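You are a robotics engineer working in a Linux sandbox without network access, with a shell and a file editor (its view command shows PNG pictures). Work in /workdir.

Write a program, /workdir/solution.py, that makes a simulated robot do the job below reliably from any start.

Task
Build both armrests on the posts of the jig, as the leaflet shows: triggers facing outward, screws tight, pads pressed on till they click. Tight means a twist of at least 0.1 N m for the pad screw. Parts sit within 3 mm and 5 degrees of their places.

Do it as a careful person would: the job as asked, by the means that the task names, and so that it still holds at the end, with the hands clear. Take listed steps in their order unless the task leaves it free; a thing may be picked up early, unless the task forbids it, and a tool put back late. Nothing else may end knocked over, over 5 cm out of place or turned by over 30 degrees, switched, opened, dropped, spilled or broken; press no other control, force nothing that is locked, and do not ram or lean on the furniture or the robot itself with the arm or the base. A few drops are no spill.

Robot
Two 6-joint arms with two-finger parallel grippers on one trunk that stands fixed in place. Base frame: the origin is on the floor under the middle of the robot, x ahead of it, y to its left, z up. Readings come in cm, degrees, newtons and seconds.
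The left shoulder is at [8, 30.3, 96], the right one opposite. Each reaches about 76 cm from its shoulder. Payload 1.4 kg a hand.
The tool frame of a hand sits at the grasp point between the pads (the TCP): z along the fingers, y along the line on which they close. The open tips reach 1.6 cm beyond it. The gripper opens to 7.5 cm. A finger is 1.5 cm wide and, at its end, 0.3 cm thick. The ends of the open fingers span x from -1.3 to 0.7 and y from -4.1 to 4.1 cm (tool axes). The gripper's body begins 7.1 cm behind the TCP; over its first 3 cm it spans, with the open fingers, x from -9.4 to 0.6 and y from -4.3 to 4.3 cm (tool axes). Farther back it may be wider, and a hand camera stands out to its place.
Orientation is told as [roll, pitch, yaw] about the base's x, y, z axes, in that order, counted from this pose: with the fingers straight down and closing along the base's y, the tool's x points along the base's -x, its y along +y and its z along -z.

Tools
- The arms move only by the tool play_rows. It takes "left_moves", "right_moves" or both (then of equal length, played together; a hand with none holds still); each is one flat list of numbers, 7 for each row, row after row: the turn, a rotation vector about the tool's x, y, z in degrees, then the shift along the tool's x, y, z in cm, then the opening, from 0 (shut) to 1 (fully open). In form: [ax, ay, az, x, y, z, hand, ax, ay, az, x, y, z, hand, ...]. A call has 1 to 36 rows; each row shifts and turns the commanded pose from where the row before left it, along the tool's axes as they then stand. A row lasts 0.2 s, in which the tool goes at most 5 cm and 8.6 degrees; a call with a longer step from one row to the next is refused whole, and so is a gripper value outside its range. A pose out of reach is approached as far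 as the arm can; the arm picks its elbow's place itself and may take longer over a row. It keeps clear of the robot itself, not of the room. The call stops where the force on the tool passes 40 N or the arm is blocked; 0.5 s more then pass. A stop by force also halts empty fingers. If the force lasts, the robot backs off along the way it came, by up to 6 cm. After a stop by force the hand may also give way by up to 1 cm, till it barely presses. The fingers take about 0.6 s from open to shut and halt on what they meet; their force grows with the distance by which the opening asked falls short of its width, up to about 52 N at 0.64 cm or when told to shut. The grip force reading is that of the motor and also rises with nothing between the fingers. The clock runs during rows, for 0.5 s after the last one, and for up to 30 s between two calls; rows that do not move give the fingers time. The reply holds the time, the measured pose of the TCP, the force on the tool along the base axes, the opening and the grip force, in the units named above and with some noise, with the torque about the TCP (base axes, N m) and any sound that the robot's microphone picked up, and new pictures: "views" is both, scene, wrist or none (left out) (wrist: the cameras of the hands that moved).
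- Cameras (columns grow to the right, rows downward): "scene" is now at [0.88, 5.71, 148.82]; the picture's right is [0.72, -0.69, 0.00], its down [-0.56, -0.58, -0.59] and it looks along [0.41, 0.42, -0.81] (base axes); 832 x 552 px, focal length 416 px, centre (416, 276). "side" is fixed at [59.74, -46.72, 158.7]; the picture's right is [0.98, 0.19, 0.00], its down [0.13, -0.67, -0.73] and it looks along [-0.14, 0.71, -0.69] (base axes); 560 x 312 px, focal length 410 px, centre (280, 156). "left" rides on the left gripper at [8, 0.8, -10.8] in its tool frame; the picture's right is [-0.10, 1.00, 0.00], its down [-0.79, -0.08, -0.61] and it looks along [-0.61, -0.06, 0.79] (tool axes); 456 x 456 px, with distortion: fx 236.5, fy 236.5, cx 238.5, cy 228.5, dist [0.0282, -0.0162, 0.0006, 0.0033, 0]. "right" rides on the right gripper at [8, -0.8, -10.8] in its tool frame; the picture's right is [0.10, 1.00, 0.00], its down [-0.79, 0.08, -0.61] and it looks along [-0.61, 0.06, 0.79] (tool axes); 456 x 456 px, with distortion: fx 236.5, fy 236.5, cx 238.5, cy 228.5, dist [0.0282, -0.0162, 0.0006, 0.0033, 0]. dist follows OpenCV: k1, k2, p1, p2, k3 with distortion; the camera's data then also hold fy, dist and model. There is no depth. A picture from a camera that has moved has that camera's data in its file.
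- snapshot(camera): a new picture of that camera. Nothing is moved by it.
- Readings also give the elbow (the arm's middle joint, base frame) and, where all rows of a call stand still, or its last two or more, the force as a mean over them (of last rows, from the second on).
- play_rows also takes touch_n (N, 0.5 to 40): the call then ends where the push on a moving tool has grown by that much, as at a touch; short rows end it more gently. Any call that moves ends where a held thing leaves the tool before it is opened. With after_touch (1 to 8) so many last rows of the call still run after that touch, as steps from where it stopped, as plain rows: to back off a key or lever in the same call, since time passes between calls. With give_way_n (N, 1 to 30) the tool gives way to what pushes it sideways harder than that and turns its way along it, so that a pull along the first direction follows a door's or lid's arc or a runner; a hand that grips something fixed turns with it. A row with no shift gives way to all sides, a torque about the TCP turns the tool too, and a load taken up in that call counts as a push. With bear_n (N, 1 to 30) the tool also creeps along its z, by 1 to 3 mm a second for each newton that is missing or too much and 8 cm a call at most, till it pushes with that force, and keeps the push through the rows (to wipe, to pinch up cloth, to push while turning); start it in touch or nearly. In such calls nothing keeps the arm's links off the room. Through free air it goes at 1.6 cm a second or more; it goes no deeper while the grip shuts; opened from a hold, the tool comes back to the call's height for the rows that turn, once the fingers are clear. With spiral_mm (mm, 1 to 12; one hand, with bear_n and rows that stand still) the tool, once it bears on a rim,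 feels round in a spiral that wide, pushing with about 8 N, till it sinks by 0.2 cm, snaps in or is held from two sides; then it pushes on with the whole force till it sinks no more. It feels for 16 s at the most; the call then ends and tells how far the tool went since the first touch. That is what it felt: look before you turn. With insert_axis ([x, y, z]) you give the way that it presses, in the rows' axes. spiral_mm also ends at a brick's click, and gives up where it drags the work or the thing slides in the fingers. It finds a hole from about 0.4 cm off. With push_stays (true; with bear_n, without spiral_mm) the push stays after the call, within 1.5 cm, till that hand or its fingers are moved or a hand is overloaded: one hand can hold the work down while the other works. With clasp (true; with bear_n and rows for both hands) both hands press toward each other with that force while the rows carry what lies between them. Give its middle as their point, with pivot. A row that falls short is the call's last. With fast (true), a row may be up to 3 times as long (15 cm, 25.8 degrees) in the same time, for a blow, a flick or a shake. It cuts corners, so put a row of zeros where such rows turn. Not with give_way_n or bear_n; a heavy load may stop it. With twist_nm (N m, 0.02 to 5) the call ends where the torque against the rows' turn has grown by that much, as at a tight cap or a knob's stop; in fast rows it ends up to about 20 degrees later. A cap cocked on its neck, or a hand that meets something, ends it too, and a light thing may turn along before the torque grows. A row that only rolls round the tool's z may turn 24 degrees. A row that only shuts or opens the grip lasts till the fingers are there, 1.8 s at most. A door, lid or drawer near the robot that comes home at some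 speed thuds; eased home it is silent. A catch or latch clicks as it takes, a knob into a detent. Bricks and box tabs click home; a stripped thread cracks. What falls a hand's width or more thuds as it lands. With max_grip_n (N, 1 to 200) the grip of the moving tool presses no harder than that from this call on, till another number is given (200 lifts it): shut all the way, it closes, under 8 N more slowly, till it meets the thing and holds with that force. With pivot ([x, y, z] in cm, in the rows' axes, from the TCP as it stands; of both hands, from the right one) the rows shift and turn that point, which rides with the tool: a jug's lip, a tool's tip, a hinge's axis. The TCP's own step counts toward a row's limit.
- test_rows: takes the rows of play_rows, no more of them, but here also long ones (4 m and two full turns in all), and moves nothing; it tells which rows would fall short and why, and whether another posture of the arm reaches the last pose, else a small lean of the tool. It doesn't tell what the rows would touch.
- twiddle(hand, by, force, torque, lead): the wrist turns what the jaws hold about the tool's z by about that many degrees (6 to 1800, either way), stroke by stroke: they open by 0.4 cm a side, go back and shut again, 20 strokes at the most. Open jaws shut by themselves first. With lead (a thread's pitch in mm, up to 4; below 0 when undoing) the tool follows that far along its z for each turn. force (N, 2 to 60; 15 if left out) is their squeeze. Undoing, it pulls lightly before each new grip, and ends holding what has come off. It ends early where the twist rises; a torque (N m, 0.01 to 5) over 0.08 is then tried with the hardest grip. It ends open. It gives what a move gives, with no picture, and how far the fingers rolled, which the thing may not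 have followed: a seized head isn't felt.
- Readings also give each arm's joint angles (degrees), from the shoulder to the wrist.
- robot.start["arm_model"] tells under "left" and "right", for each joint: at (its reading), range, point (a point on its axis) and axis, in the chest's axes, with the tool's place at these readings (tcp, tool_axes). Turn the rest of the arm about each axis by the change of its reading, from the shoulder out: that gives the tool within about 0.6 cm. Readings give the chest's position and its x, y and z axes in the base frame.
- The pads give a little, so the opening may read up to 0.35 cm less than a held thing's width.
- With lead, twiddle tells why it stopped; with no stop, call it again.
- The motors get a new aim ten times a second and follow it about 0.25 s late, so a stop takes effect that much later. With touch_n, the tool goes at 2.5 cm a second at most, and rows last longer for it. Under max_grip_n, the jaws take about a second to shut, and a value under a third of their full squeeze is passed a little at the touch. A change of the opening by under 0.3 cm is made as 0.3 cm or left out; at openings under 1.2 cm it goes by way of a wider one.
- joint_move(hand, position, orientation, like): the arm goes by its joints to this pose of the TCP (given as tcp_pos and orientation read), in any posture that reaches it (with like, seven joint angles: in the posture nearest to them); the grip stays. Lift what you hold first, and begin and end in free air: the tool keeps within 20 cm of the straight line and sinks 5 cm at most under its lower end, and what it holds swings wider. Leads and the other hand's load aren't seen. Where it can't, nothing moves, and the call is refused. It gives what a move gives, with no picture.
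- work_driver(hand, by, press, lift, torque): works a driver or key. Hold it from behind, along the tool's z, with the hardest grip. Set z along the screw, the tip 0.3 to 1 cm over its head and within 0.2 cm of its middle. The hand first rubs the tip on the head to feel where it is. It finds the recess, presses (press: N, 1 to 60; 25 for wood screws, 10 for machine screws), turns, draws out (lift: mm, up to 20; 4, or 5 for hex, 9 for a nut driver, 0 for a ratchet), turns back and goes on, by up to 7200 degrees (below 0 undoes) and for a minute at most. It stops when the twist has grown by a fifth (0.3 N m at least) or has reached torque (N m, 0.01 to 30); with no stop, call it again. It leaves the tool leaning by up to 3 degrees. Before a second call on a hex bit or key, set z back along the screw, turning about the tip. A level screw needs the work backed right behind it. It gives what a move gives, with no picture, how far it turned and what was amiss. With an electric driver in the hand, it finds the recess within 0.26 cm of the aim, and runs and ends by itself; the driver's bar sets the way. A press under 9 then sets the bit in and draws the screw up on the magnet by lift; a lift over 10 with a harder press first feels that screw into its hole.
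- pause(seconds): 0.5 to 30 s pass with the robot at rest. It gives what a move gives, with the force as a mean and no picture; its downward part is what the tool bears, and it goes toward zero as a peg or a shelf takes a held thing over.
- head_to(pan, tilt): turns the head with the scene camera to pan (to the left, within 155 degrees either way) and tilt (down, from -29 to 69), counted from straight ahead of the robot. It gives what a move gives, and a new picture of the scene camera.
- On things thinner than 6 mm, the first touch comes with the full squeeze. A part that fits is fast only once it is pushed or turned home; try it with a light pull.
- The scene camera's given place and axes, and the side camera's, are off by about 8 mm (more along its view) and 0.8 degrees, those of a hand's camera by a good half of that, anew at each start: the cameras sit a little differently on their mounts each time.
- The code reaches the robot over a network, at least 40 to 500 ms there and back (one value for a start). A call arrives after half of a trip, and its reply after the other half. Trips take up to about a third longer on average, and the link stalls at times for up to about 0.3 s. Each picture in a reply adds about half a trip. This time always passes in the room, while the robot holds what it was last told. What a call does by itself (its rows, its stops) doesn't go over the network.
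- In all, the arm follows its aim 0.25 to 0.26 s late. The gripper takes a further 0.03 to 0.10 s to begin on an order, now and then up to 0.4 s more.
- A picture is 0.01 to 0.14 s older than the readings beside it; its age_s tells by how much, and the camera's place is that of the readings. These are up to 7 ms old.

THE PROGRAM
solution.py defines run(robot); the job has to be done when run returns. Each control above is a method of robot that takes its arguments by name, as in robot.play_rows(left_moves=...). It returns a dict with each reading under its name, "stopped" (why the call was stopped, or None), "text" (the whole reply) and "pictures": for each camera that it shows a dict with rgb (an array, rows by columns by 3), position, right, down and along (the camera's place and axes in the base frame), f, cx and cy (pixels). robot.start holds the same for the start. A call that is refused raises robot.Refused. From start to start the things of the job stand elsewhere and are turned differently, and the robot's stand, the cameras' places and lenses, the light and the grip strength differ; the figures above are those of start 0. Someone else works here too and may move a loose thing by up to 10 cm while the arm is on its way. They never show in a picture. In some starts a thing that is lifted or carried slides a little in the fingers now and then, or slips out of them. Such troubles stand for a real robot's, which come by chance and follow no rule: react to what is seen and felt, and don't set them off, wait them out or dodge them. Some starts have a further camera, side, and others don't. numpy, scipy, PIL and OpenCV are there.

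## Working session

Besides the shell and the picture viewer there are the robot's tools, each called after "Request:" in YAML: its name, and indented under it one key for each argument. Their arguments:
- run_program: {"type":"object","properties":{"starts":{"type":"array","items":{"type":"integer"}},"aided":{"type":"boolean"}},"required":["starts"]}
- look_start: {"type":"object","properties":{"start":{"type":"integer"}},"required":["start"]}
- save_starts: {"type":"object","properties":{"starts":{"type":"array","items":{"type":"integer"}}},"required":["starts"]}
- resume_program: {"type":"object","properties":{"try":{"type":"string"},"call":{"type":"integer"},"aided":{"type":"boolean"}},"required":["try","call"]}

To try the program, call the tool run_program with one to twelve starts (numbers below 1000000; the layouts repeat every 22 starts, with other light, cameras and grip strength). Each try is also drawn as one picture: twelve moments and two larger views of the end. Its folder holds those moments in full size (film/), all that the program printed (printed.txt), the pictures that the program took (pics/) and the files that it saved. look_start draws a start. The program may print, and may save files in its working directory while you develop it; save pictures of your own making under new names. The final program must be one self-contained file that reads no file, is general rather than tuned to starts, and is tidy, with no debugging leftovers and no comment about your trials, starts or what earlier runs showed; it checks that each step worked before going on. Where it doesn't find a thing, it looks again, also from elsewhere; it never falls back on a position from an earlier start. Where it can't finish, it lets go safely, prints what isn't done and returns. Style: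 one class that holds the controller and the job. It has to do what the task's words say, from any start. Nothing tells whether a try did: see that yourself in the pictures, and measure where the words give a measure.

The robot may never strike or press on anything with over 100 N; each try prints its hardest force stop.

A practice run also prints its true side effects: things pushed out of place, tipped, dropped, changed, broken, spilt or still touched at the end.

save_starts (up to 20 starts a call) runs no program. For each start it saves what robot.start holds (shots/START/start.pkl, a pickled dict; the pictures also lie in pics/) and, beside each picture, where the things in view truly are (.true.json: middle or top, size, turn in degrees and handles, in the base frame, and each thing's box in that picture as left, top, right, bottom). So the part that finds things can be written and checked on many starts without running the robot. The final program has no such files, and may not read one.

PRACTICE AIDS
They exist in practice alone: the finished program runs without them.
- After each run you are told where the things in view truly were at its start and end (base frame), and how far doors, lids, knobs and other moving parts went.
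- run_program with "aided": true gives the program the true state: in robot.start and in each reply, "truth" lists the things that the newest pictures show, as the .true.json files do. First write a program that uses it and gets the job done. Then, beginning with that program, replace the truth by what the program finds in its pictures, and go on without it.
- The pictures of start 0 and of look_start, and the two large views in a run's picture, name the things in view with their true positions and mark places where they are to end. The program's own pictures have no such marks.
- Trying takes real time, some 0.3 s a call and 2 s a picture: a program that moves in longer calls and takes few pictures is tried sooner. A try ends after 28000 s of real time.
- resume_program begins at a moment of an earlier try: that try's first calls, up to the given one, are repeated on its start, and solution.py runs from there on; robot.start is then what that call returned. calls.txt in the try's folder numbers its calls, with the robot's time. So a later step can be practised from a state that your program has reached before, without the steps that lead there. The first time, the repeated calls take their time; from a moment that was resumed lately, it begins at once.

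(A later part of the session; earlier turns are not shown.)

View /workdir/runs/021_start14/film.png

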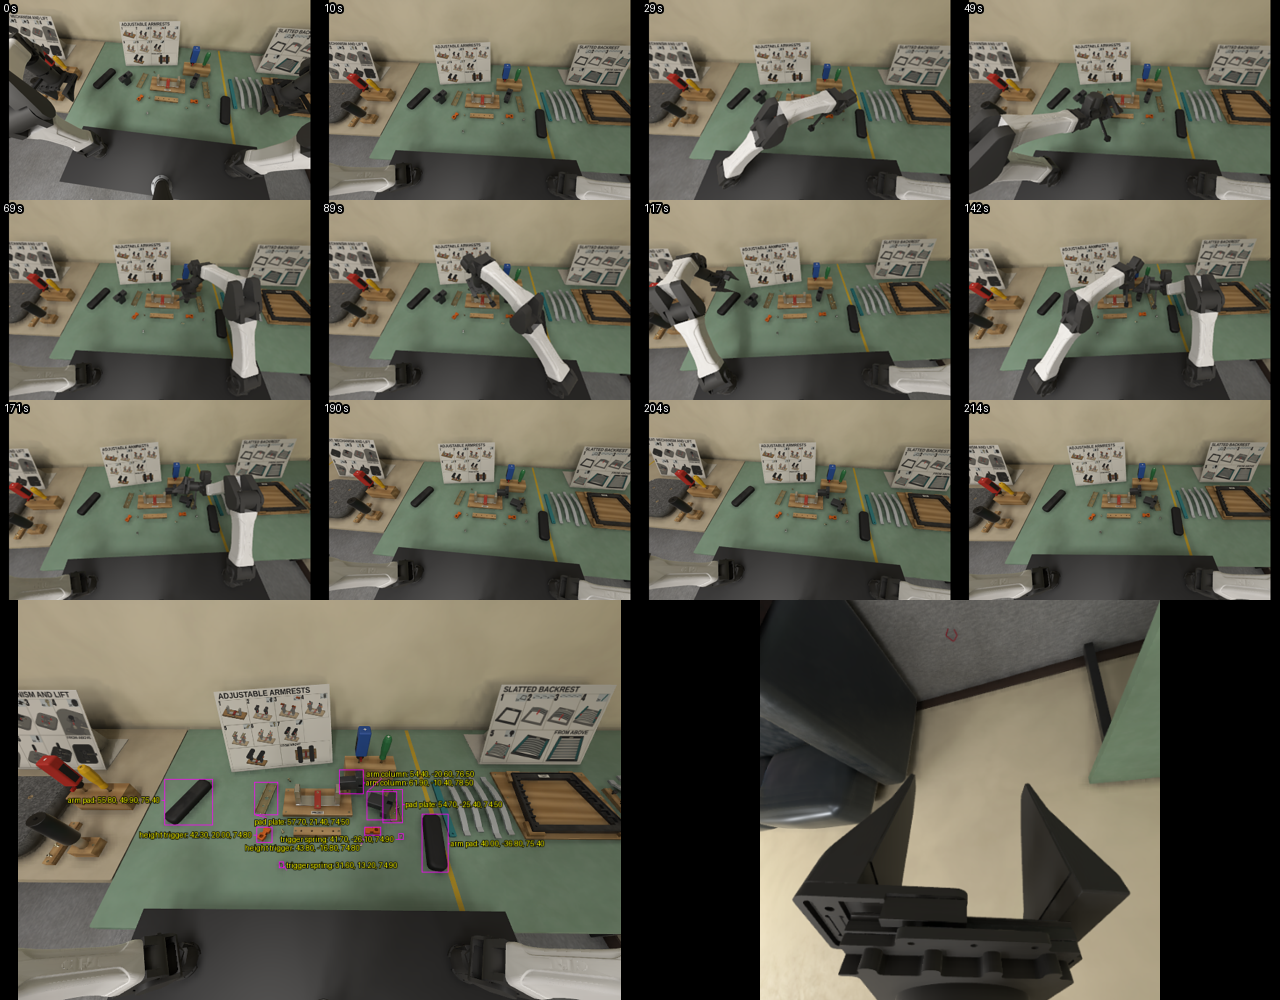

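```bash
cd /workdir; python ov.py 021 4 044 052 060 065; cp v/a.png v/b.png; python - <<'E'
from dv import *
L=pickle.load(open('runs/021_start14/log.pkl','rb'))
for i in list(range(32,41))+list(range(44,63)):
    c,k,d,st=L[i];a=st['left'];arm=Record(side=1,base=a['base']);print(i,c,len(k.get('left_moves',[]))//7,a['q'],a['aim']-a['read'],apply(forward(arm,a['q']),[0,0,1]))
E
```

```text
32 play_rows 4 [ -9.95  31.85 106.34  11.6   62.74 -37.74] [ 0.05  1.03 -0.44  0.04 -0.06 -0.79] [51.01 32.08 81.56]
33 play_rows 1 [ -9.95  32.7  106.38  11.02  63.21 -38.04] [ 0.09  0.62 -0.04 -0.69  0.42 -0.26] [51.01 32.24 80.94]
34 play_rows 1 [ -9.95  32.58 106.26  10.97  63.26 -38.04] [ 0.14 -0.98  0.12 -0.71 -0.04 -0.03] [51.13 32.28 81.09]
35 play_rows 1 [ -9.95  32.59 106.25  10.4   63.24 -38.05] [ 0.07 -0.05  0.01 -0.04  0.04  0.05] [51.36 32.32 81.19]
36 play_rows 1 [ -9.95  32.59 106.23  11.23  63.26 -38.06] [-0.06  0.    0.01  0.04 -0.04  0.01] [51.05 32.27 81.06]
37 play_rows 1 [ -9.95  32.59 106.3   10.49  63.27 -38.06] [-0.08  0.04 -0.06 -0.09 -0.01 -0.07] [51.3  32.32 81.15]
38 play_rows 1 [ -9.95  32.62 106.22  10.96  63.26 -38.06] [ 0.   -0.07  0.08  0.24  0.04  0.05] [51.16 32.29 81.09]
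39 play_rows 3 [ -9.95  32.62 106.24  10.92  63.26 -38.06] [-0.02 -0.07  0.06  0.38  0.02  0.03] [51.16 32.29 81.09]
40 play_rows 5 [-10.09  28.13 103.08  18.99  63.16 -38.31] [-0.31 -1.03 -0.85 -0.05 -1.07 -0.14] [50.94 32.34 84.95]
44 snapshot 0 [ 42.12  56.38  37.93  53.5  114.55  34.16] [ 0.28  0.52 -0.14 -0.83  0.63  0.34] [52.19 -5.95 91.94]
45 play_rows 1 [ 42.12  56.38  39.92  51.71 115.3   34.16] [ 0.11 -0.32  0.11 -0.93  0.86  0.01] [52.36 -5.88 91.09]
46 play_rows 1 [ 42.12  56.54  39.84  52.   115.3   33.66] [ 0.14 -0.52 -0.13 -0.81  0.77 -0.22] [52.29 -5.77 90.93]
47 play_rows 1 [ 42.12  56.43  39.84  52.   115.62  34.08] [ 0.03 -0.19 -0.57 -0.51  0.58  0.56] [52.35 -5.73 91.07]
48 play_rows 1 [ 42.03  56.65  38.57  52.89 115.62  34.55] [ 0.12 -0.59  1.07 -1.41  0.26  0.39] [52.44 -5.74 91.48]
49 play_rows 1 [ 41.94  57.    38.5   53.28 115.45  35.07] [ 0.09  0.56 -0.14 -0.89 -0.08 -0.02] [52.35 -5.63 91.09]
50 play_rows 1 [ 41.94  57.41  37.05  53.79 115.29  34.57] [-0.02 -0.74  1.24 -1.88 -0.27 -0.6 ] [52.51 -5.8  91.46]
51 snapshot 0 [ 41.94  57.41  37.05  53.79 115.29  34.57] [-0.02 -0.74  1.24 -1.42 -0.18 -0.45] [52.51 -5.8  91.46]
52 snapshot 0 [ 41.94  57.41  37.05  53.79 115.29  34.57] [-0.02 -0.74  1.24 -1.42 -0.18 -0.45] [52.51 -5.8  91.46]
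53 play_rows 1 [ 41.92  59.38  34.83  55.01 114.47  34.41] [ 0.04 -0.91  2.01 -1.73 -0.34 -0.32] [52.67 -5.71 90.5 ]
54 play_rows 1 [ 41.79  55.6   41.84  50.33 113.91  34.  ] [ 0.13 -1.87  1.44 -1.68  0.07 -0.31] [52.54 -5.6  90.76]
55 play_rows 1 [ 41.74  55.49  42.23  50.12 113.82  33.61] [ 0.04 -0.22 -0.6  -0.31 -0.24 -0.3 ] [52.52 -5.53 90.66]
56 play_rows 1 [ 41.72  55.49  42.17  50.17 113.82  34.03] [ 0.03 -0.35 -0.14 -0.58  0.21  0.6 ] [52.53 -5.54 90.69]
57 play_rows 1 [ 41.63  55.24  42.63  49.73 113.52  34.03] [ 0.09 -0.07 -0.68 -0.08 -0.02  0.09] [52.57 -5.57 90.71]
58 play_rows 1 [ 41.61  55.24  42.76  49.68 113.46  33.61] [ 0.01 -0.36 -0.34 -0.48 -0.31 -0.45] [52.55 -5.52 90.64]
59 snapshot 0 [ 41.61  55.24  42.76  49.68 113.46  33.61] [ 0.01 -0.36 -0.34 -0.48 -0.21 -0.37] [52.55 -5.52 90.64]
60 snapshot 0 [ 41.61  55.24  42.76  49.68 113.46  33.61] [ 0.01 -0.36 -0.34 -0.48 -0.21 -0.37] [52.55 -5.52 90.64]
61 play_rows 23 [ 41.97  52.34  54.04  31.74 116.92  33.93] [ 0.27  3.74  2.59  2.67 -1.87  0.8 ] [54.97 -6.94 90.2 ]
62 play_rows 3 [ 41.97  53.55  55.15  32.18 116.04  34.79] [ 0.36  2.49  1.48  2.23 -0.96 -0.05] [54.3  -6.73 88.04]
```

View /workdir/v/b.png

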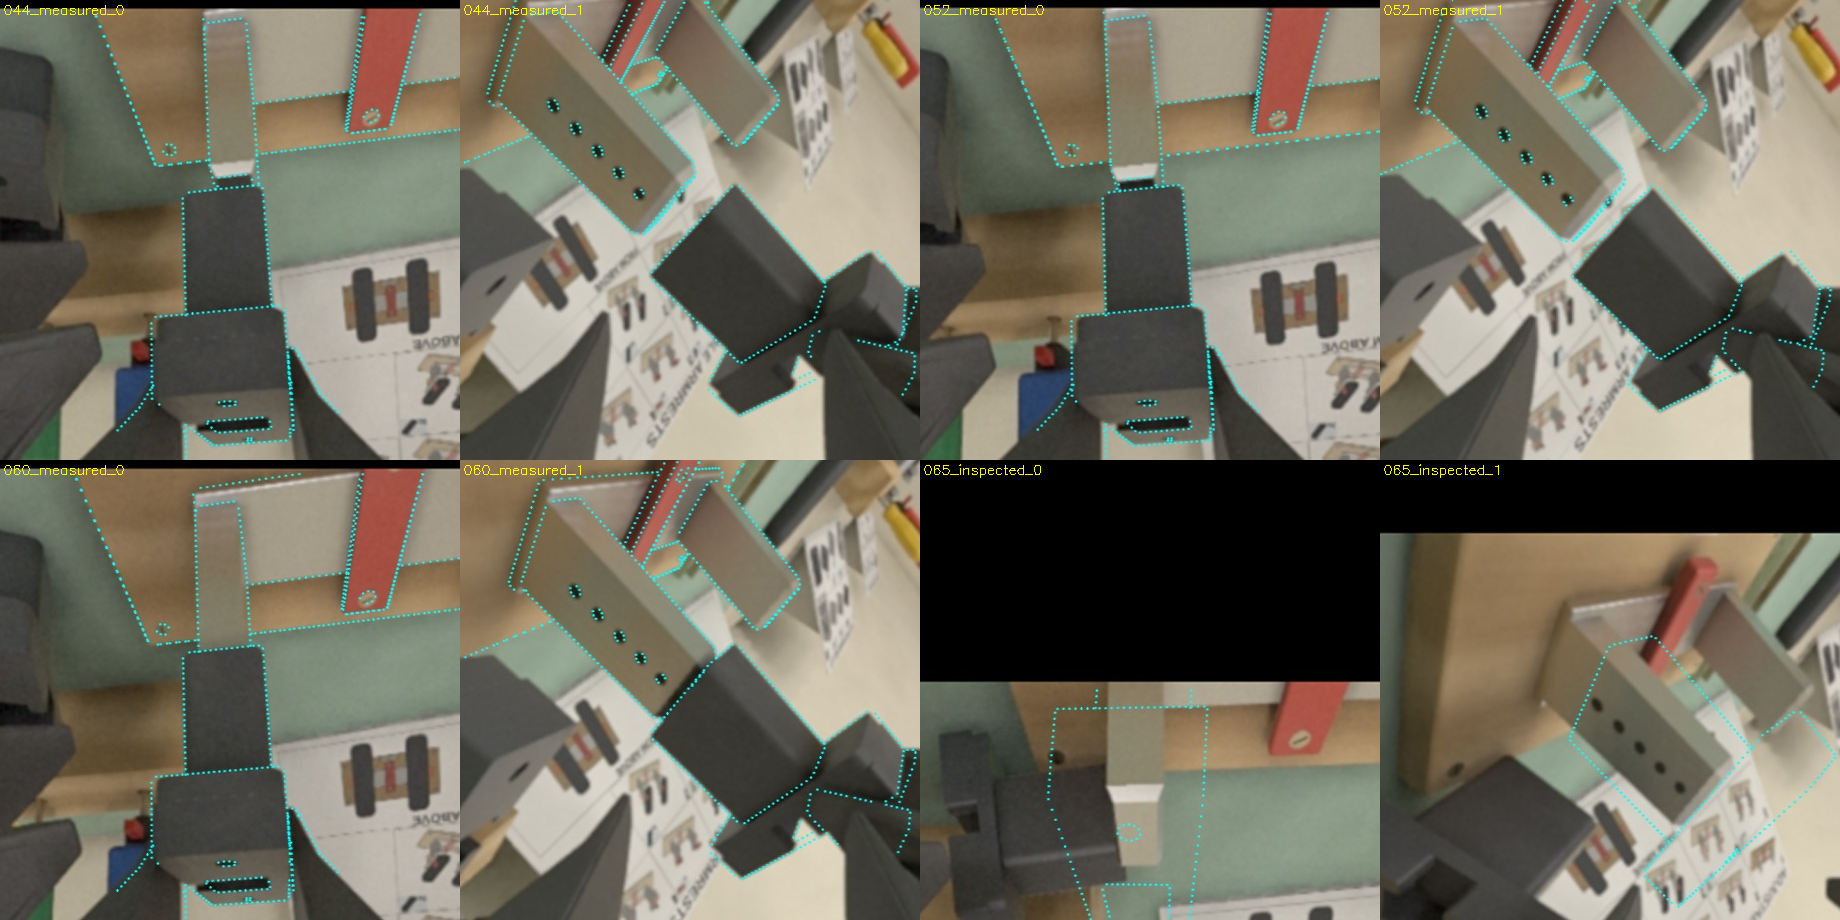

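```bash
cd /workdir; cat > x6.py <<'E'
from devb import *
def run(robot):
    D=Dev(robot);D.things=[zone(np.eye(4),(10,100,-100,100,0,TABLE+8))];L,R=D.arms.values();out=[]
    D.park(R);L.opening=4
    for q in ([20,20,100,25,63,-37],[30,40,50,50,114,34],[10,25,70,30,90,0]):
        q=np.array(q,float);D.play(L,[q],hold=3);rec=[]
        for amp,step in ((1.5,.15),(1.5,.5)):
            n=int(round(amp/step));seq=np.r_[np.arange(1,n+1),np.arange(n-1,-n-1,-1),np.arange(-n+1,n+1)]*step
            for k in seq:
                a=q+k*np.array([.5,1,.6,.8,.7,.7]);D.play(L,[a]);rec.append((a-q,L.read-q))
            D.play(L,[a],hold=10);rec.append((a-q,L.read-q))
            D.play(L,[q]);rec.append((q-q,L.read-q))
        out.append(rec)
    pickle.dump(out,open('id.pkl','wb'))
E
sed -i 's/from x5 import/from x6 import/' solution.py
```

```text
(no output)
```

Request:
run_program:
  starts: [14,5]
  aided: true

```text
start 14: the program ran to its end; ended at 191 s after 211 calls; force stops 0; side effects: none; picture: runs/022_start14/film.png
truly, at the start (base frame, cm): arm column middle [54.2, 31.7, 78.2], turned -125.0 degrees; height trigger middle [42.3, 20.0, 74.8], turned -30.0 degrees; trigger spring middle [31.6, 13.2, 74.9], turned 105.0 degrees; pad plate middle [57.7, 21.4, 74.5], turned -102.0 degrees; arm column middle [57.4, -16.2, 78.2], turned 69.0 degrees; height trigger middle [43.8, -16.8, 74.8], turned 89.0 degrees; trigger spring middle [41.7, -26.1, 74.9], turned -49.0 degrees; pad plate middle [54.7, -25.4, 74.5], turned -86.0 degrees; pad screw middle [66.5, 13.4, 74.4], turned -91.0 degrees; pad screw middle [43.6, 14.0, 74.4], turned 78.0 degrees; arm pad middle [55.8, 49.9, 75.4], turned -115.0 degrees; pad screw middle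 [38.6, -12.0, 74.4], turned -152.0 degrees; arm pad middle [40.0, -36.8, 75.4], turned 82.0 degrees; short gas lift middle [36.6, 76.5, 84.1], turned -90.0 degrees; edge strip middle [54.1, -44.0, 74.4], turned -90.0 degrees; back slat middle [55.6, -49.0, 75.4], turned 0.0 degrees
truly, at the end (base frame, cm): arm column middle [54.2, 31.7, 78.2], turned -125.0 degrees; height trigger middle [42.3, 20.0, 74.8], turned -30.0 degrees; trigger spring middle [31.6, 13.2, 74.9], turned 105.0 degrees; pad plate middle [57.7, 21.4, 74.5], turned -102.0 degrees; arm column middle [57.4, -16.2, 78.2], turned 69.0 degrees; height trigger middle [43.8, -16.8, 74.8], turned 89.0 degrees; trigger spring middle [41.7, -26.1, 74.9], turned -49.0 degrees; pad plate middle [54.7, -25.4, 74.5], turned -86.0 degrees; pad screw middle [43.6, 14.0, 74.4], turned 78.0 degrees; arm pad middle [55.8, 49.9, 75.4], turned -115.0 degrees; arm pad middle [40.0, -36.8, 75.4], turned 82.0 degrees; leaflet middle [83.1, 18.0, 87.3], turned -82.0 degrees; electric cross screwdriver middle [70.0, -13.8, 89.9], turned -90.0 degrees; electric cross screwdriver shaft middle [70.1, -13.8, 79.5], turned to 0.0 degrees (shut 0.0, open 360.0)
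truly, parts that move: electric cross screwdriver shaft turns from 0 (shut) to 360 (open) degrees: 0 at the start, 0 to 0 on the way, 0 at the end

start 5: the program ran to its end; ended at 260 s after 211 calls; force stops 0; side effects: none; picture: runs/022_start5/film.png
truly, at the start (base frame, cm): arm column middle [62.7, 13.8, 78.2], turned -138.0 degrees; height trigger middle [36.3, -14.2, 74.8], turned 18.0 degrees; trigger spring middle [51.9, 10.8, 74.9], turned -79.0 degrees; pad plate middle [57.0, 24.2, 74.5], turned -91.0 degrees; arm column middle [65.3, -2.9, 78.2], turned 135.0 degrees; height trigger middle [33.1, 9.4, 74.8], turned 13.0 degrees; trigger spring middle [35.9, -2.9, 74.9], turned 17.0 degrees; pad plate middle [42.1, -26.4, 74.5], turned -65.0 degrees; pad screw middle [44.3, 17.0, 74.4], turned -82.0 degrees; pad screw middle [56.4, -26.9, 74.4], turned -128.0 degrees; arm pad middle [44.7, 39.8, 75.4], turned -38.0 degrees; pad screw middle [49.8, -18.3, 74.4], turned 1.0 degrees; pad screw middle [46.5, -6.1, 74.4], turned -131.0 degrees; arm pad middle [63.1, -43.1, 75.4], turned -90.0 degrees; edge strip middle [54.1, -49.0, 74.4], turned -90.0 degrees; back slat middle [55.6, -54.0, 75.4], turned 0.0 degrees
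truly, at the end (base frame, cm): arm column middle [62.7, 13.8, 78.2], turned -138.0 degrees; height trigger middle [36.3, -14.2, 74.8], turned 18.0 degrees; trigger spring middle [51.9, 10.8, 74.9], turned -79.0 degrees; pad plate middle [57.0, 24.2, 74.5], turned -91.0 degrees; arm column middle [65.3, -2.9, 78.2], turned 135.0 degrees; height trigger middle [33.1, 9.4, 74.8], turned 13.0 degrees; trigger spring middle [35.9, -2.9, 74.9], turned 17.0 degrees; pad plate middle [42.1, -26.4, 74.5], turned -65.0 degrees; pad screw middle [44.3, 17.0, 74.4], turned -82.0 degrees; pad screw middle [56.4, -26.9, 74.4], turned -128.0 degrees; arm pad middle [44.7, 39.8, 75.4], turned -38.0 degrees; pad screw middle [49.8, -18.3, 74.4], turned 1.0 degrees; pad screw middle [46.5, -6.1, 74.4], turned -131.0 degrees; arm pad middle [63.1, -43.1, 75.4], turned -90.0 degrees; leaflet middle [83.8, 12.6, 87.3], turned -92.0 degrees; electric cross screwdriver middle [70.0, -18.8, 89.9], turned -90.0 degrees
```

```bash
cd /workdir; cat > t34.py <<'E'
from dv import *
ims=[]
for p in sorted(glob.glob('runs/022_*')):
    for rec in pickle.load(open(p+'/id.pkl','rb')):
        A=np.array(rec)
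        for j in range(6):
            im=np.full((220,300,3),255,np.uint8);a,r=A[:,0,j],A[:,1,j];e=a-r;m=(e.max()+e.min())/2;amp=a.max()
            P=np.c_[150+a/amp*130,110-(e-m)*90].astype(int)
            for y in (-1,-.5,0,.5,1): cv2.line(im,(0,int(110-90*y)),(300,int(110-90*y)),(220,220,220))
            cv2.polylines(im,[P[:52]],False,(200,0,0));cv2.polylines(im,[P[51:]],False,(0,0,220))
            for x in P[:52]: cv2.circle(im,tuple(map(int,x)),2,(200,0,0),-1)
            cv2.putText(im,'j%d mid %.2f half %.2f'%(j+1,m,np.ptp(e)/2),(5,215),0,.5,(0,0,0));ims.append(im)
tile(ims,6)
E
python t34.py
```

```text
(no output)
```

View /workdir/v/a.png

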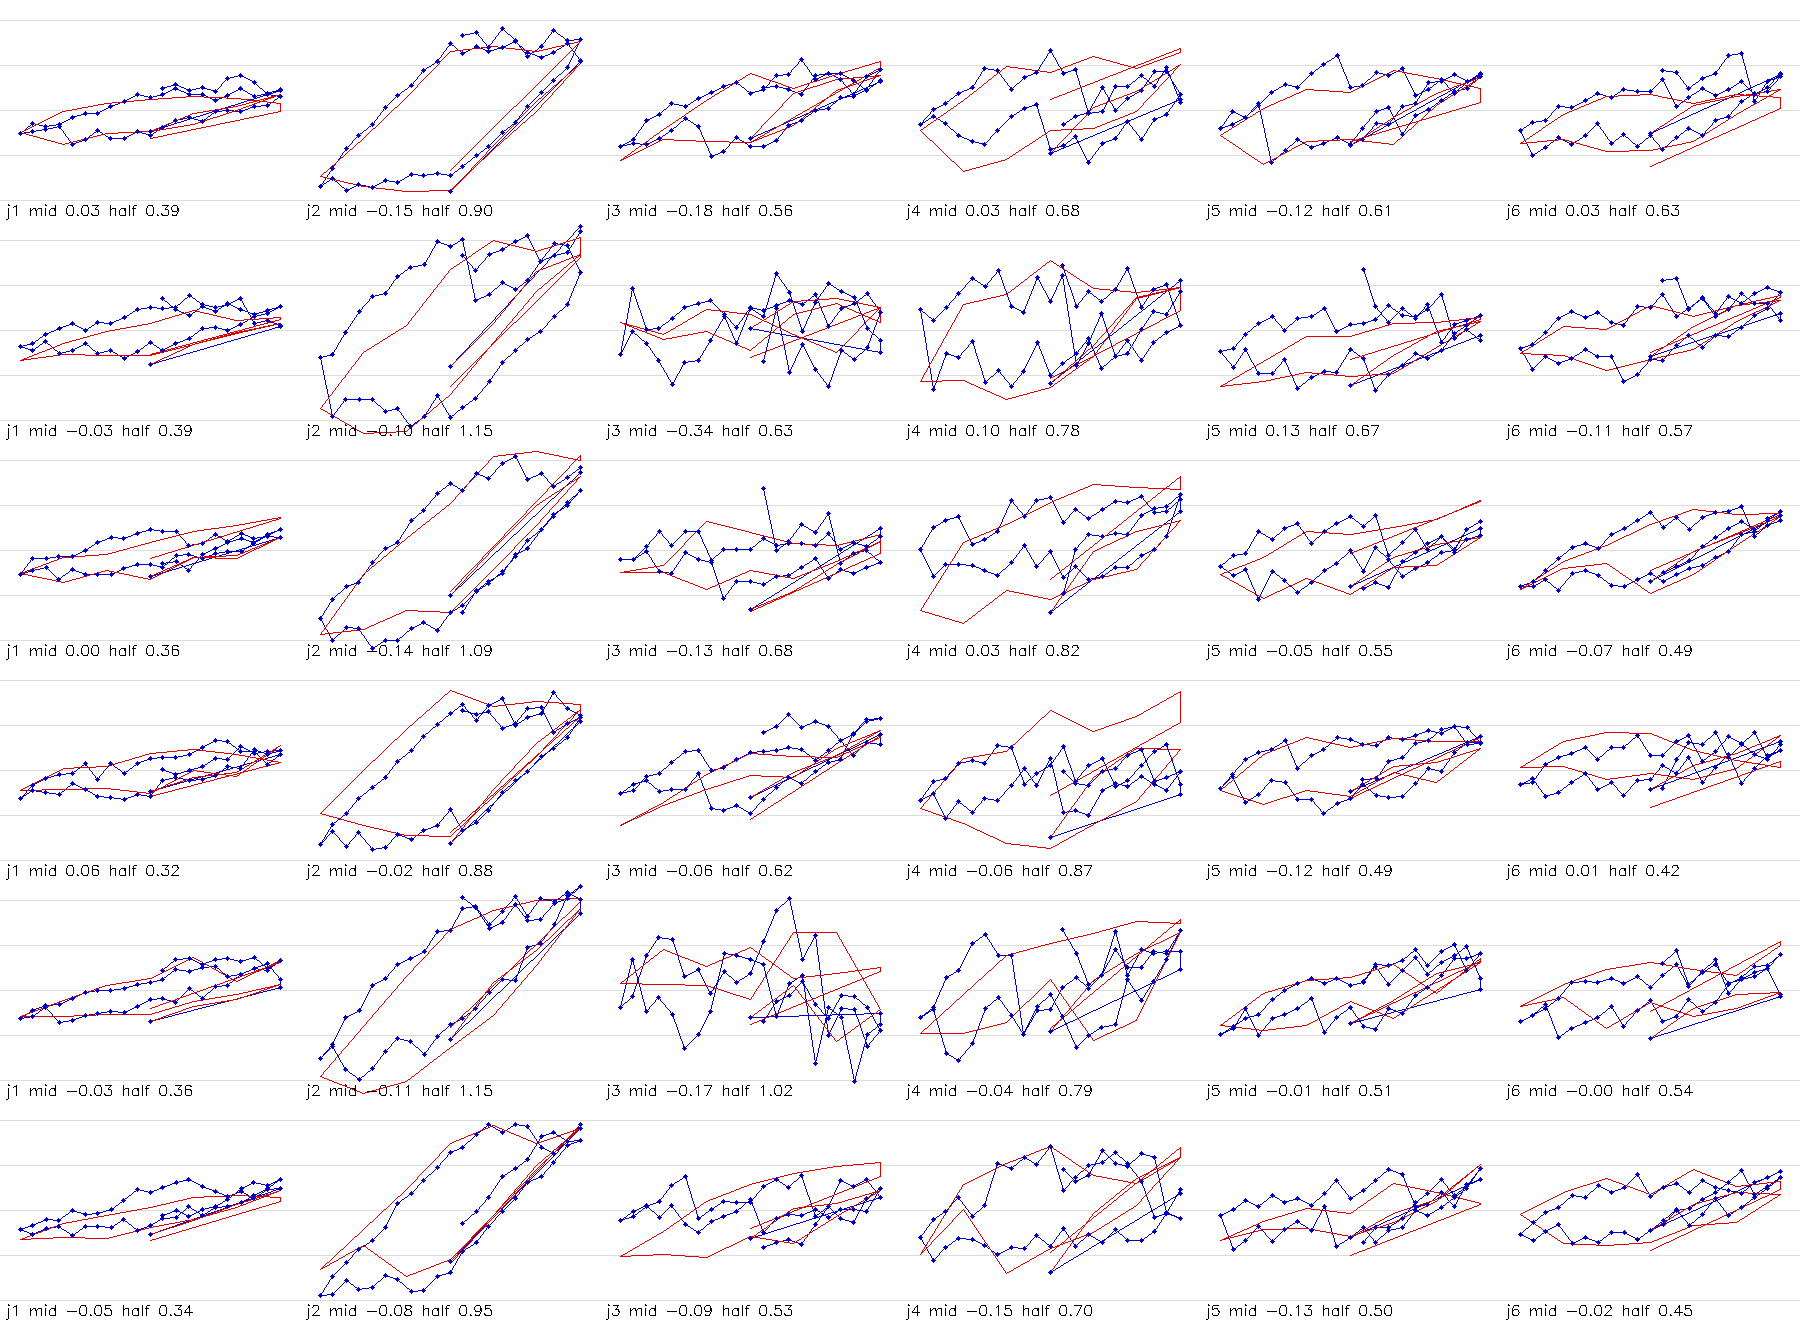

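```bash
cd /workdir; cat > t35.py <<'E'
from dv import *
arm=Record(side=1,base=shift(6,30,96))
for p in sorted(glob.glob('runs/022_*'))[:1]:
    for k,(rec,q) in enumerate(zip(pickle.load(open(p+'/id.pkl','rb')),([20,20,100,25,63,-37],[30,40,50,50,114,34]))):
        A=np.array(rec);T=forward(arm,q)
        for a,r in A[8:42]: print(fmt(a[1]),fmt(r),fmt(to_step(inv(forward(arm,q+a))@forward(arm,q+r))))
        print()
E
python t35.py; head -c 1500 runs/022_start14/calls.txt
```

```text
1.35 [0.47 0.73 0.62 0.63 0.75 0.60] [-0.56 0.33 -0.40 -0.64 -1.03 0.75]
1.50 [0.57 0.87 0.64 1.00 0.80 0.65] [-0.55 0.27 -0.43 -0.49 -0.94 0.74]
1.35 [0.59 1.04 0.76 1.11 0.83 0.71] [-0.18 0.07 -0.20 -0.14 -0.31 0.32]
1.20 [0.53 1.03 0.75 1.04 0.76 0.63] [-0.03 0.02 -0.11 -0.02 -0.09 0.19]
1.05 [0.51 1.01 0.67 1.14 0.75 0.61] [0.11 -0.07 -0.03 0.14 0.23 -0.02]
0.90 [0.43 1.02 0.70 0.82 0.75 0.67] [0.23 -0.06 0.08 0.09 0.35 -0.23]
0.75 [0.36 1.05 0.64 0.89 0.71 0.61] [0.41 -0.12 0.16 0.25 0.67 -0.44]
0.60 [0.40 1.00 0.66 0.83 0.81 0.67] [0.56 -0.23 0.26 0.31 0.99 -0.65]
0.45 [0.27 1.00 0.62 0.92 0.41 0.49] [0.71 -0.34 0.33 0.73 1.11 -0.79]
0.30 [0.24 0.95 0.71 0.51 0.35 0.48] [0.78 -0.37 0.44 0.72 1.12 -0.86]
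0.15 [0.24 0.93 0.68 0.49 0.43 0.52] [0.93 -0.45 0.53 0.78 1.44 -1.07]
0.00 [0.25 0.88 0.59 0.42 0.51 0.25] [1.00 -0.47 0.59 0.77 1.64 -0.91]
-0.15 [0.13 0.71 0.39 -0.21 0.33 0.27] [0.76 -0.29 0.59 0.47 1.14 -0.79]
-0.30 [0.13 0.58 0.46 -0.28 0.28 0.03] [0.88 -0.39 0.64 0.60 1.34 -0.71]
-0.45 [0.06 0.42 0.42 -0.32 0.22 0.03] [0.94 -0.44 0.64 0.63 1.45 -0.87]
-0.60 [-0.10 0.36 0.01 -0.28 0.03 -0.30] [0.84 -0.31 0.59 0.60 1.33 -0.67]
-0.75 [-0.08 0.18 -0.17 -0.24 0.04 -0.28] [0.80 -0.37 0.58 0.60 1.44 -0.75]
-0.90 [-0.10 0.12 -0.13 -0.39 0.07 -0.28] [0.93 -0.43 0.66 0.63 1.64 -0.91]
-1.05 [-0.38 -0.07 -0.13 -0.59 -0.69 -0.46] [0.91 -0.46 0.63 1.00 1.24 -0.97]
-1.20 [-0.42 -0.15 -0.15 -0.83 -0.63 -0.46] [0.97 -0.45 0.68 0.91 1.34 -1.06]
-1.35 [-0.46 -0.43 -0.25 -1.03 -0.66 -0.47] [0.87 -0.43 0.62 0.75 1.22 -1.04]
-1.50 [-0.53 -0.50 -0.31 -1.06 -0.72 -0.86] [0.97 -0.45 0.67 0.84 1.38 -0.84]
-1.35 [-0.56 -0.54 -0.30 -1.11 -0.81 -0.84] [0.77 -0.32 0.54 0.67 0.98 -0.63]
-1.20 [-0.45 -0.62 -0.42 -1.05 -0.64 -0.76] [0.47 -0.20 0.40 0.38 0.66 -0.34]
-1.05 [-0.40 -0.62 -0.40 -1.06 -0.67 -0.80] [0.29 -0.13 0.32 0.28 0.34 -0.05]
-0.90 [-0.40 -0.59 -0.43 -0.99 -0.71 -0.69] [0.13 -0.04 0.22 0.18 0.05 0.03]
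-0.75 [-0.37 -0.63 -0.31 -1.09 -0.69 -0.66] [-0.02 0.04 0.13 0.01 -0.26 0.25]
-0.60 [-0.29 -0.61 -0.30 -0.94 -0.54 -0.64] [-0.13 0.09 0.04 -0.12 -0.37 0.42]
-0.45 [-0.30 -0.57 -0.28 -0.62 -0.60 -0.49] [-0.18 0.08 -0.06 -0.03 -0.45 0.30]
-0.30 [-0.28 -0.58 -0.26 -0.63 -0.59 -0.47] [-0.35 0.17 -0.17 -0.20 -0.76 0.52]
-0.15 [-0.28 -0.54 -0.21 -0.56 -0.59 -0.34] [-0.44 0.23 -0.25 -0.27 -0.95 0.53]
0.00 [-0.17 -0.58 0.00 -0.69 -0.12 -0.24] [-0.49 0.32 -0.32 -0.70 -0.97 0.69]
0.15 [-0.13 -0.32 0.04 -0.31 -0.04 -0.27] [-0.37 0.29 -0.30 -0.54 -0.76 0.66]
0.30 [-0.12 -0.25 -0.02 -0.24 -0.09 0.13] [-0.53 0.35 -0.38 -0.60 -1.04 0.44]

1.35 [0.49 0.52 1.35 0.47 0.71 0.58] [-0.44 0.07 -0.34 0.53 -0.55 -0.15]
1.50 [0.52 0.97 1.05 1.05 0.76 0.74] [-0.34 0.12 -0.26 0.36 -0.25 -0.08]
1.35 [0.52 1.17 0.75 1.00 0.77 0.81] [-0.21 0.05 -0.09 0.20 -0.15 -0.11]
1.20 [0.48 1.15 0.76 1.00 0.75 0.78] [-0.03 0.09 0.01 -0.02 0.07 -0.01]
1.05 [0.50 1.17 0.73 1.07 0.84 0.82] [0.18 0.13 0.12 -0.34 0.28 0.09]
0.90 [0.48 1.11 0.84 0.73 0.82 0.81] [0.29 0.08 0.23 -0.40 0.28 0.06]
0.75 [0.38 1.09 0.40 0.79 0.66 0.69] [0.22 0.06 0.22 -0.36 0.28 0.04]
0.60 [0.31 1.06 0.42 0.81 0.68 0.72] [0.39 0.14 0.34 -0.65 0.49 0.06]
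0.45 [0.35 1.12 0.29 0.35 0.68 0.48] [0.42 -0.00 0.46 -0.57 0.31 0.21]
0.30 [0.33 1.16 0.25 0.40 0.75 0.49] [0.62 0.05 0.59 -0.88 0.53 0.30]
0.15 [0.34 1.11 0.22 0.39 0.29 0.55] [0.85 -0.06 0.62 -0.67 0.94 0.30]
0.00 [0.17 1.07 0.10 0.40 0.09 0.44] [0.91 0.02 0.71 -0.76 1.15 0.32]
-0.15 [0.19 0.68 0.22 -0.08 0.24 0.50] [0.77 -0.06 0.60 -0.70 0.72 0.07]
-0.30 [0.20 0.76 -0.01 0.12 0.12 0.47] [0.98 -0.07 0.68 -0.85 1.06 0.21]
-0.45 [0.03 0.73 -0.26 0.16 0.09 0.08] [0.96 0.04 0.73 -1.02 1.10 0.47]
-0.60 [-0.00 0.38 -0.31 -0.14 0.10 -0.01] [0.81 -0.00 0.61 -0.92 0.79 0.36]
-0.75 [-0.19 0.25 -0.36 -0.12 -0.33 -0.19] [0.89 0.06 0.66 -0.84 1.12 0.43]
-0.90 [-0.19 -0.02 -0.32 -0.70 -0.27 -0.20] [0.75 -0.06 0.62 -0.68 0.69 0.19]
-1.05 [-0.23 -0.17 -0.30 -0.64 -0.38 -0.26] [0.89 -0.02 0.62 -0.79 0.91 0.28]
-1.20 [-0.44 -0.33 -0.38 -0.80 -0.75 -0.44] [0.86 0.02 0.66 -0.65 1.02 0.25]
-1.35 [-0.41 -0.29 -0.93 -0.52 -0.65 -0.40] [0.86 -0.02 0.61 -0.81 1.03 0.23]
-1.50 [-0.54 -1.09 -0.28 -1.53 -0.94 -0.74] [0.59 -0.09 0.43 -0.29 0.51 0.10]
-1.35 [-0.49 -0.98 -0.44 -1.29 -0.86 -0.68] [0.45 -0.10 0.33 -0.20 0.39 0.07]
-1.20 [-0.52 -1.07 -0.22 -1.31 -0.92 -0.71] [0.31 -0.06 0.24 -0.01 0.27 0.03]
-1.05 [-0.51 -1.15 0.05 -1.35 -0.94 -0.76] [0.20 -0.03 0.15 0.15 0.16 0.06]
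-0.90 [-0.49 -1.17 0.41 -1.39 -0.91 -0.72] [0.19 0.01 0.13 0.21 0.16 0.07]
-0.75 [-0.34 -1.05 0.26 -1.19 -0.65 -0.56] [0.07 -0.05 0.02 0.22 -0.07 -0.02]
-0.60 [-0.35 -1.09 0.32 -1.24 -0.67 -0.51] [-0.14 -0.06 -0.10 0.47 -0.31 -0.18]
-0.45 [-0.27 -1.04 0.20 -0.73 -0.60 -0.29] [-0.19 -0.04 -0.26 0.45 -0.22 -0.25]
-0.30 [-0.26 -0.92 0.01 -0.53 -0.58 -0.15] [-0.36 -0.06 -0.35 0.60 -0.36 -0.43]
-0.15 [-0.28 -1.03 0.41 -0.80 -0.21 -0.25] [-0.55 0.06 -0.38 0.49 -0.77 -0.42]
0.00 [-0.22 -0.82 0.10 -0.42 -0.19 -0.14] [-0.65 0.04 -0.47 0.58 -0.78 -0.48]
0.15 [-0.13 -0.75 0.29 -0.59 -0.10 -0.18] [-0.73 -0.01 -0.49 0.74 -0.98 -0.43]
0.30 [-0.07 0.08 -0.10 0.54 -0.04 0.17] [-0.26 0.12 -0.19 0.16 -0.04 -0.20]

1 4.0 s play_rows
2 7.6 s play_rows
3 8.4 s play_rows
4 9.2 s play_rows
5 10.1 s play_rows
6 10.8 s play_rows
7 11.6 s play_rows
8 12.4 s play_rows
9 13.2 s play_rows
10 14.0 s play_rows
11 14.8 s play_rows
12 15.6 s play_rows
13 16.4 s play_rows
14 17.1 s play_rows
15 17.9 s play_rows
16 18.7 s play_rows
17 19.5 s play_rows
18 20.3 s play_rows
19 21.1 s play_rows
20 21.9 s play_rows
21 22.7 s play_rows
22 23.6 s play_rows
23 24.4 s play_rows
24 25.2 s play_rows
25 26.0 s play_rows
26 26.7 s play_rows
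27 27.5 s play_rows
28 28.3 s play_rows
29 29.1 s play_rows
30 29.9 s play_rows
31 30.7 s play_rows
32 31.5 s play_rows
33 32.4 s play_rows
34 33.2 s play_rows
35 34.0 s play_rows
36 34.8 s play_rows
37 35.6 s play_rows
38 36.4 s play_rows
39 37.1 s play_rows
40 37.9 s play_rows
41 38.7 s play_rows
42 39.5 s play_rows
43 40.3 s play_rows
44 41.1 s play_rows
45 41.9 s play_rows
46 42.6 s play_rows
47 43.4 s play_rows
48 44.3 s play_rows
49 45.2 s play_rows
50 46.1 s play_rows
51 47.0 s play_rows
52 47.8 s play_rows
53 50.5 s play_rows
54 51.3 s play_rows
55 52.1 s play_rows
56 52.9 s play_rows
57 53.7 s play_rows
58 54.5 s play_rows
59 55.3 s play_rows
60 56.1 s play_rows
61 56.9 s play_rows
62 57.7 s play_rows
63 58.5 s play_rows
64 59.2 s play_rows
65 60.0 s play_rows
66 60.8 s play_rows
67 61.6 s play_rows
68 62.5 s play_rows
69 63.3 s play_rows
70 66.1 s play_rows
71 66.8 s play_rows
72 70.0 s play_rows
73 70.8 s play_rows
74 71.6 s play_rows
75 72.7 s play_rows
76 73.5 s pla
```

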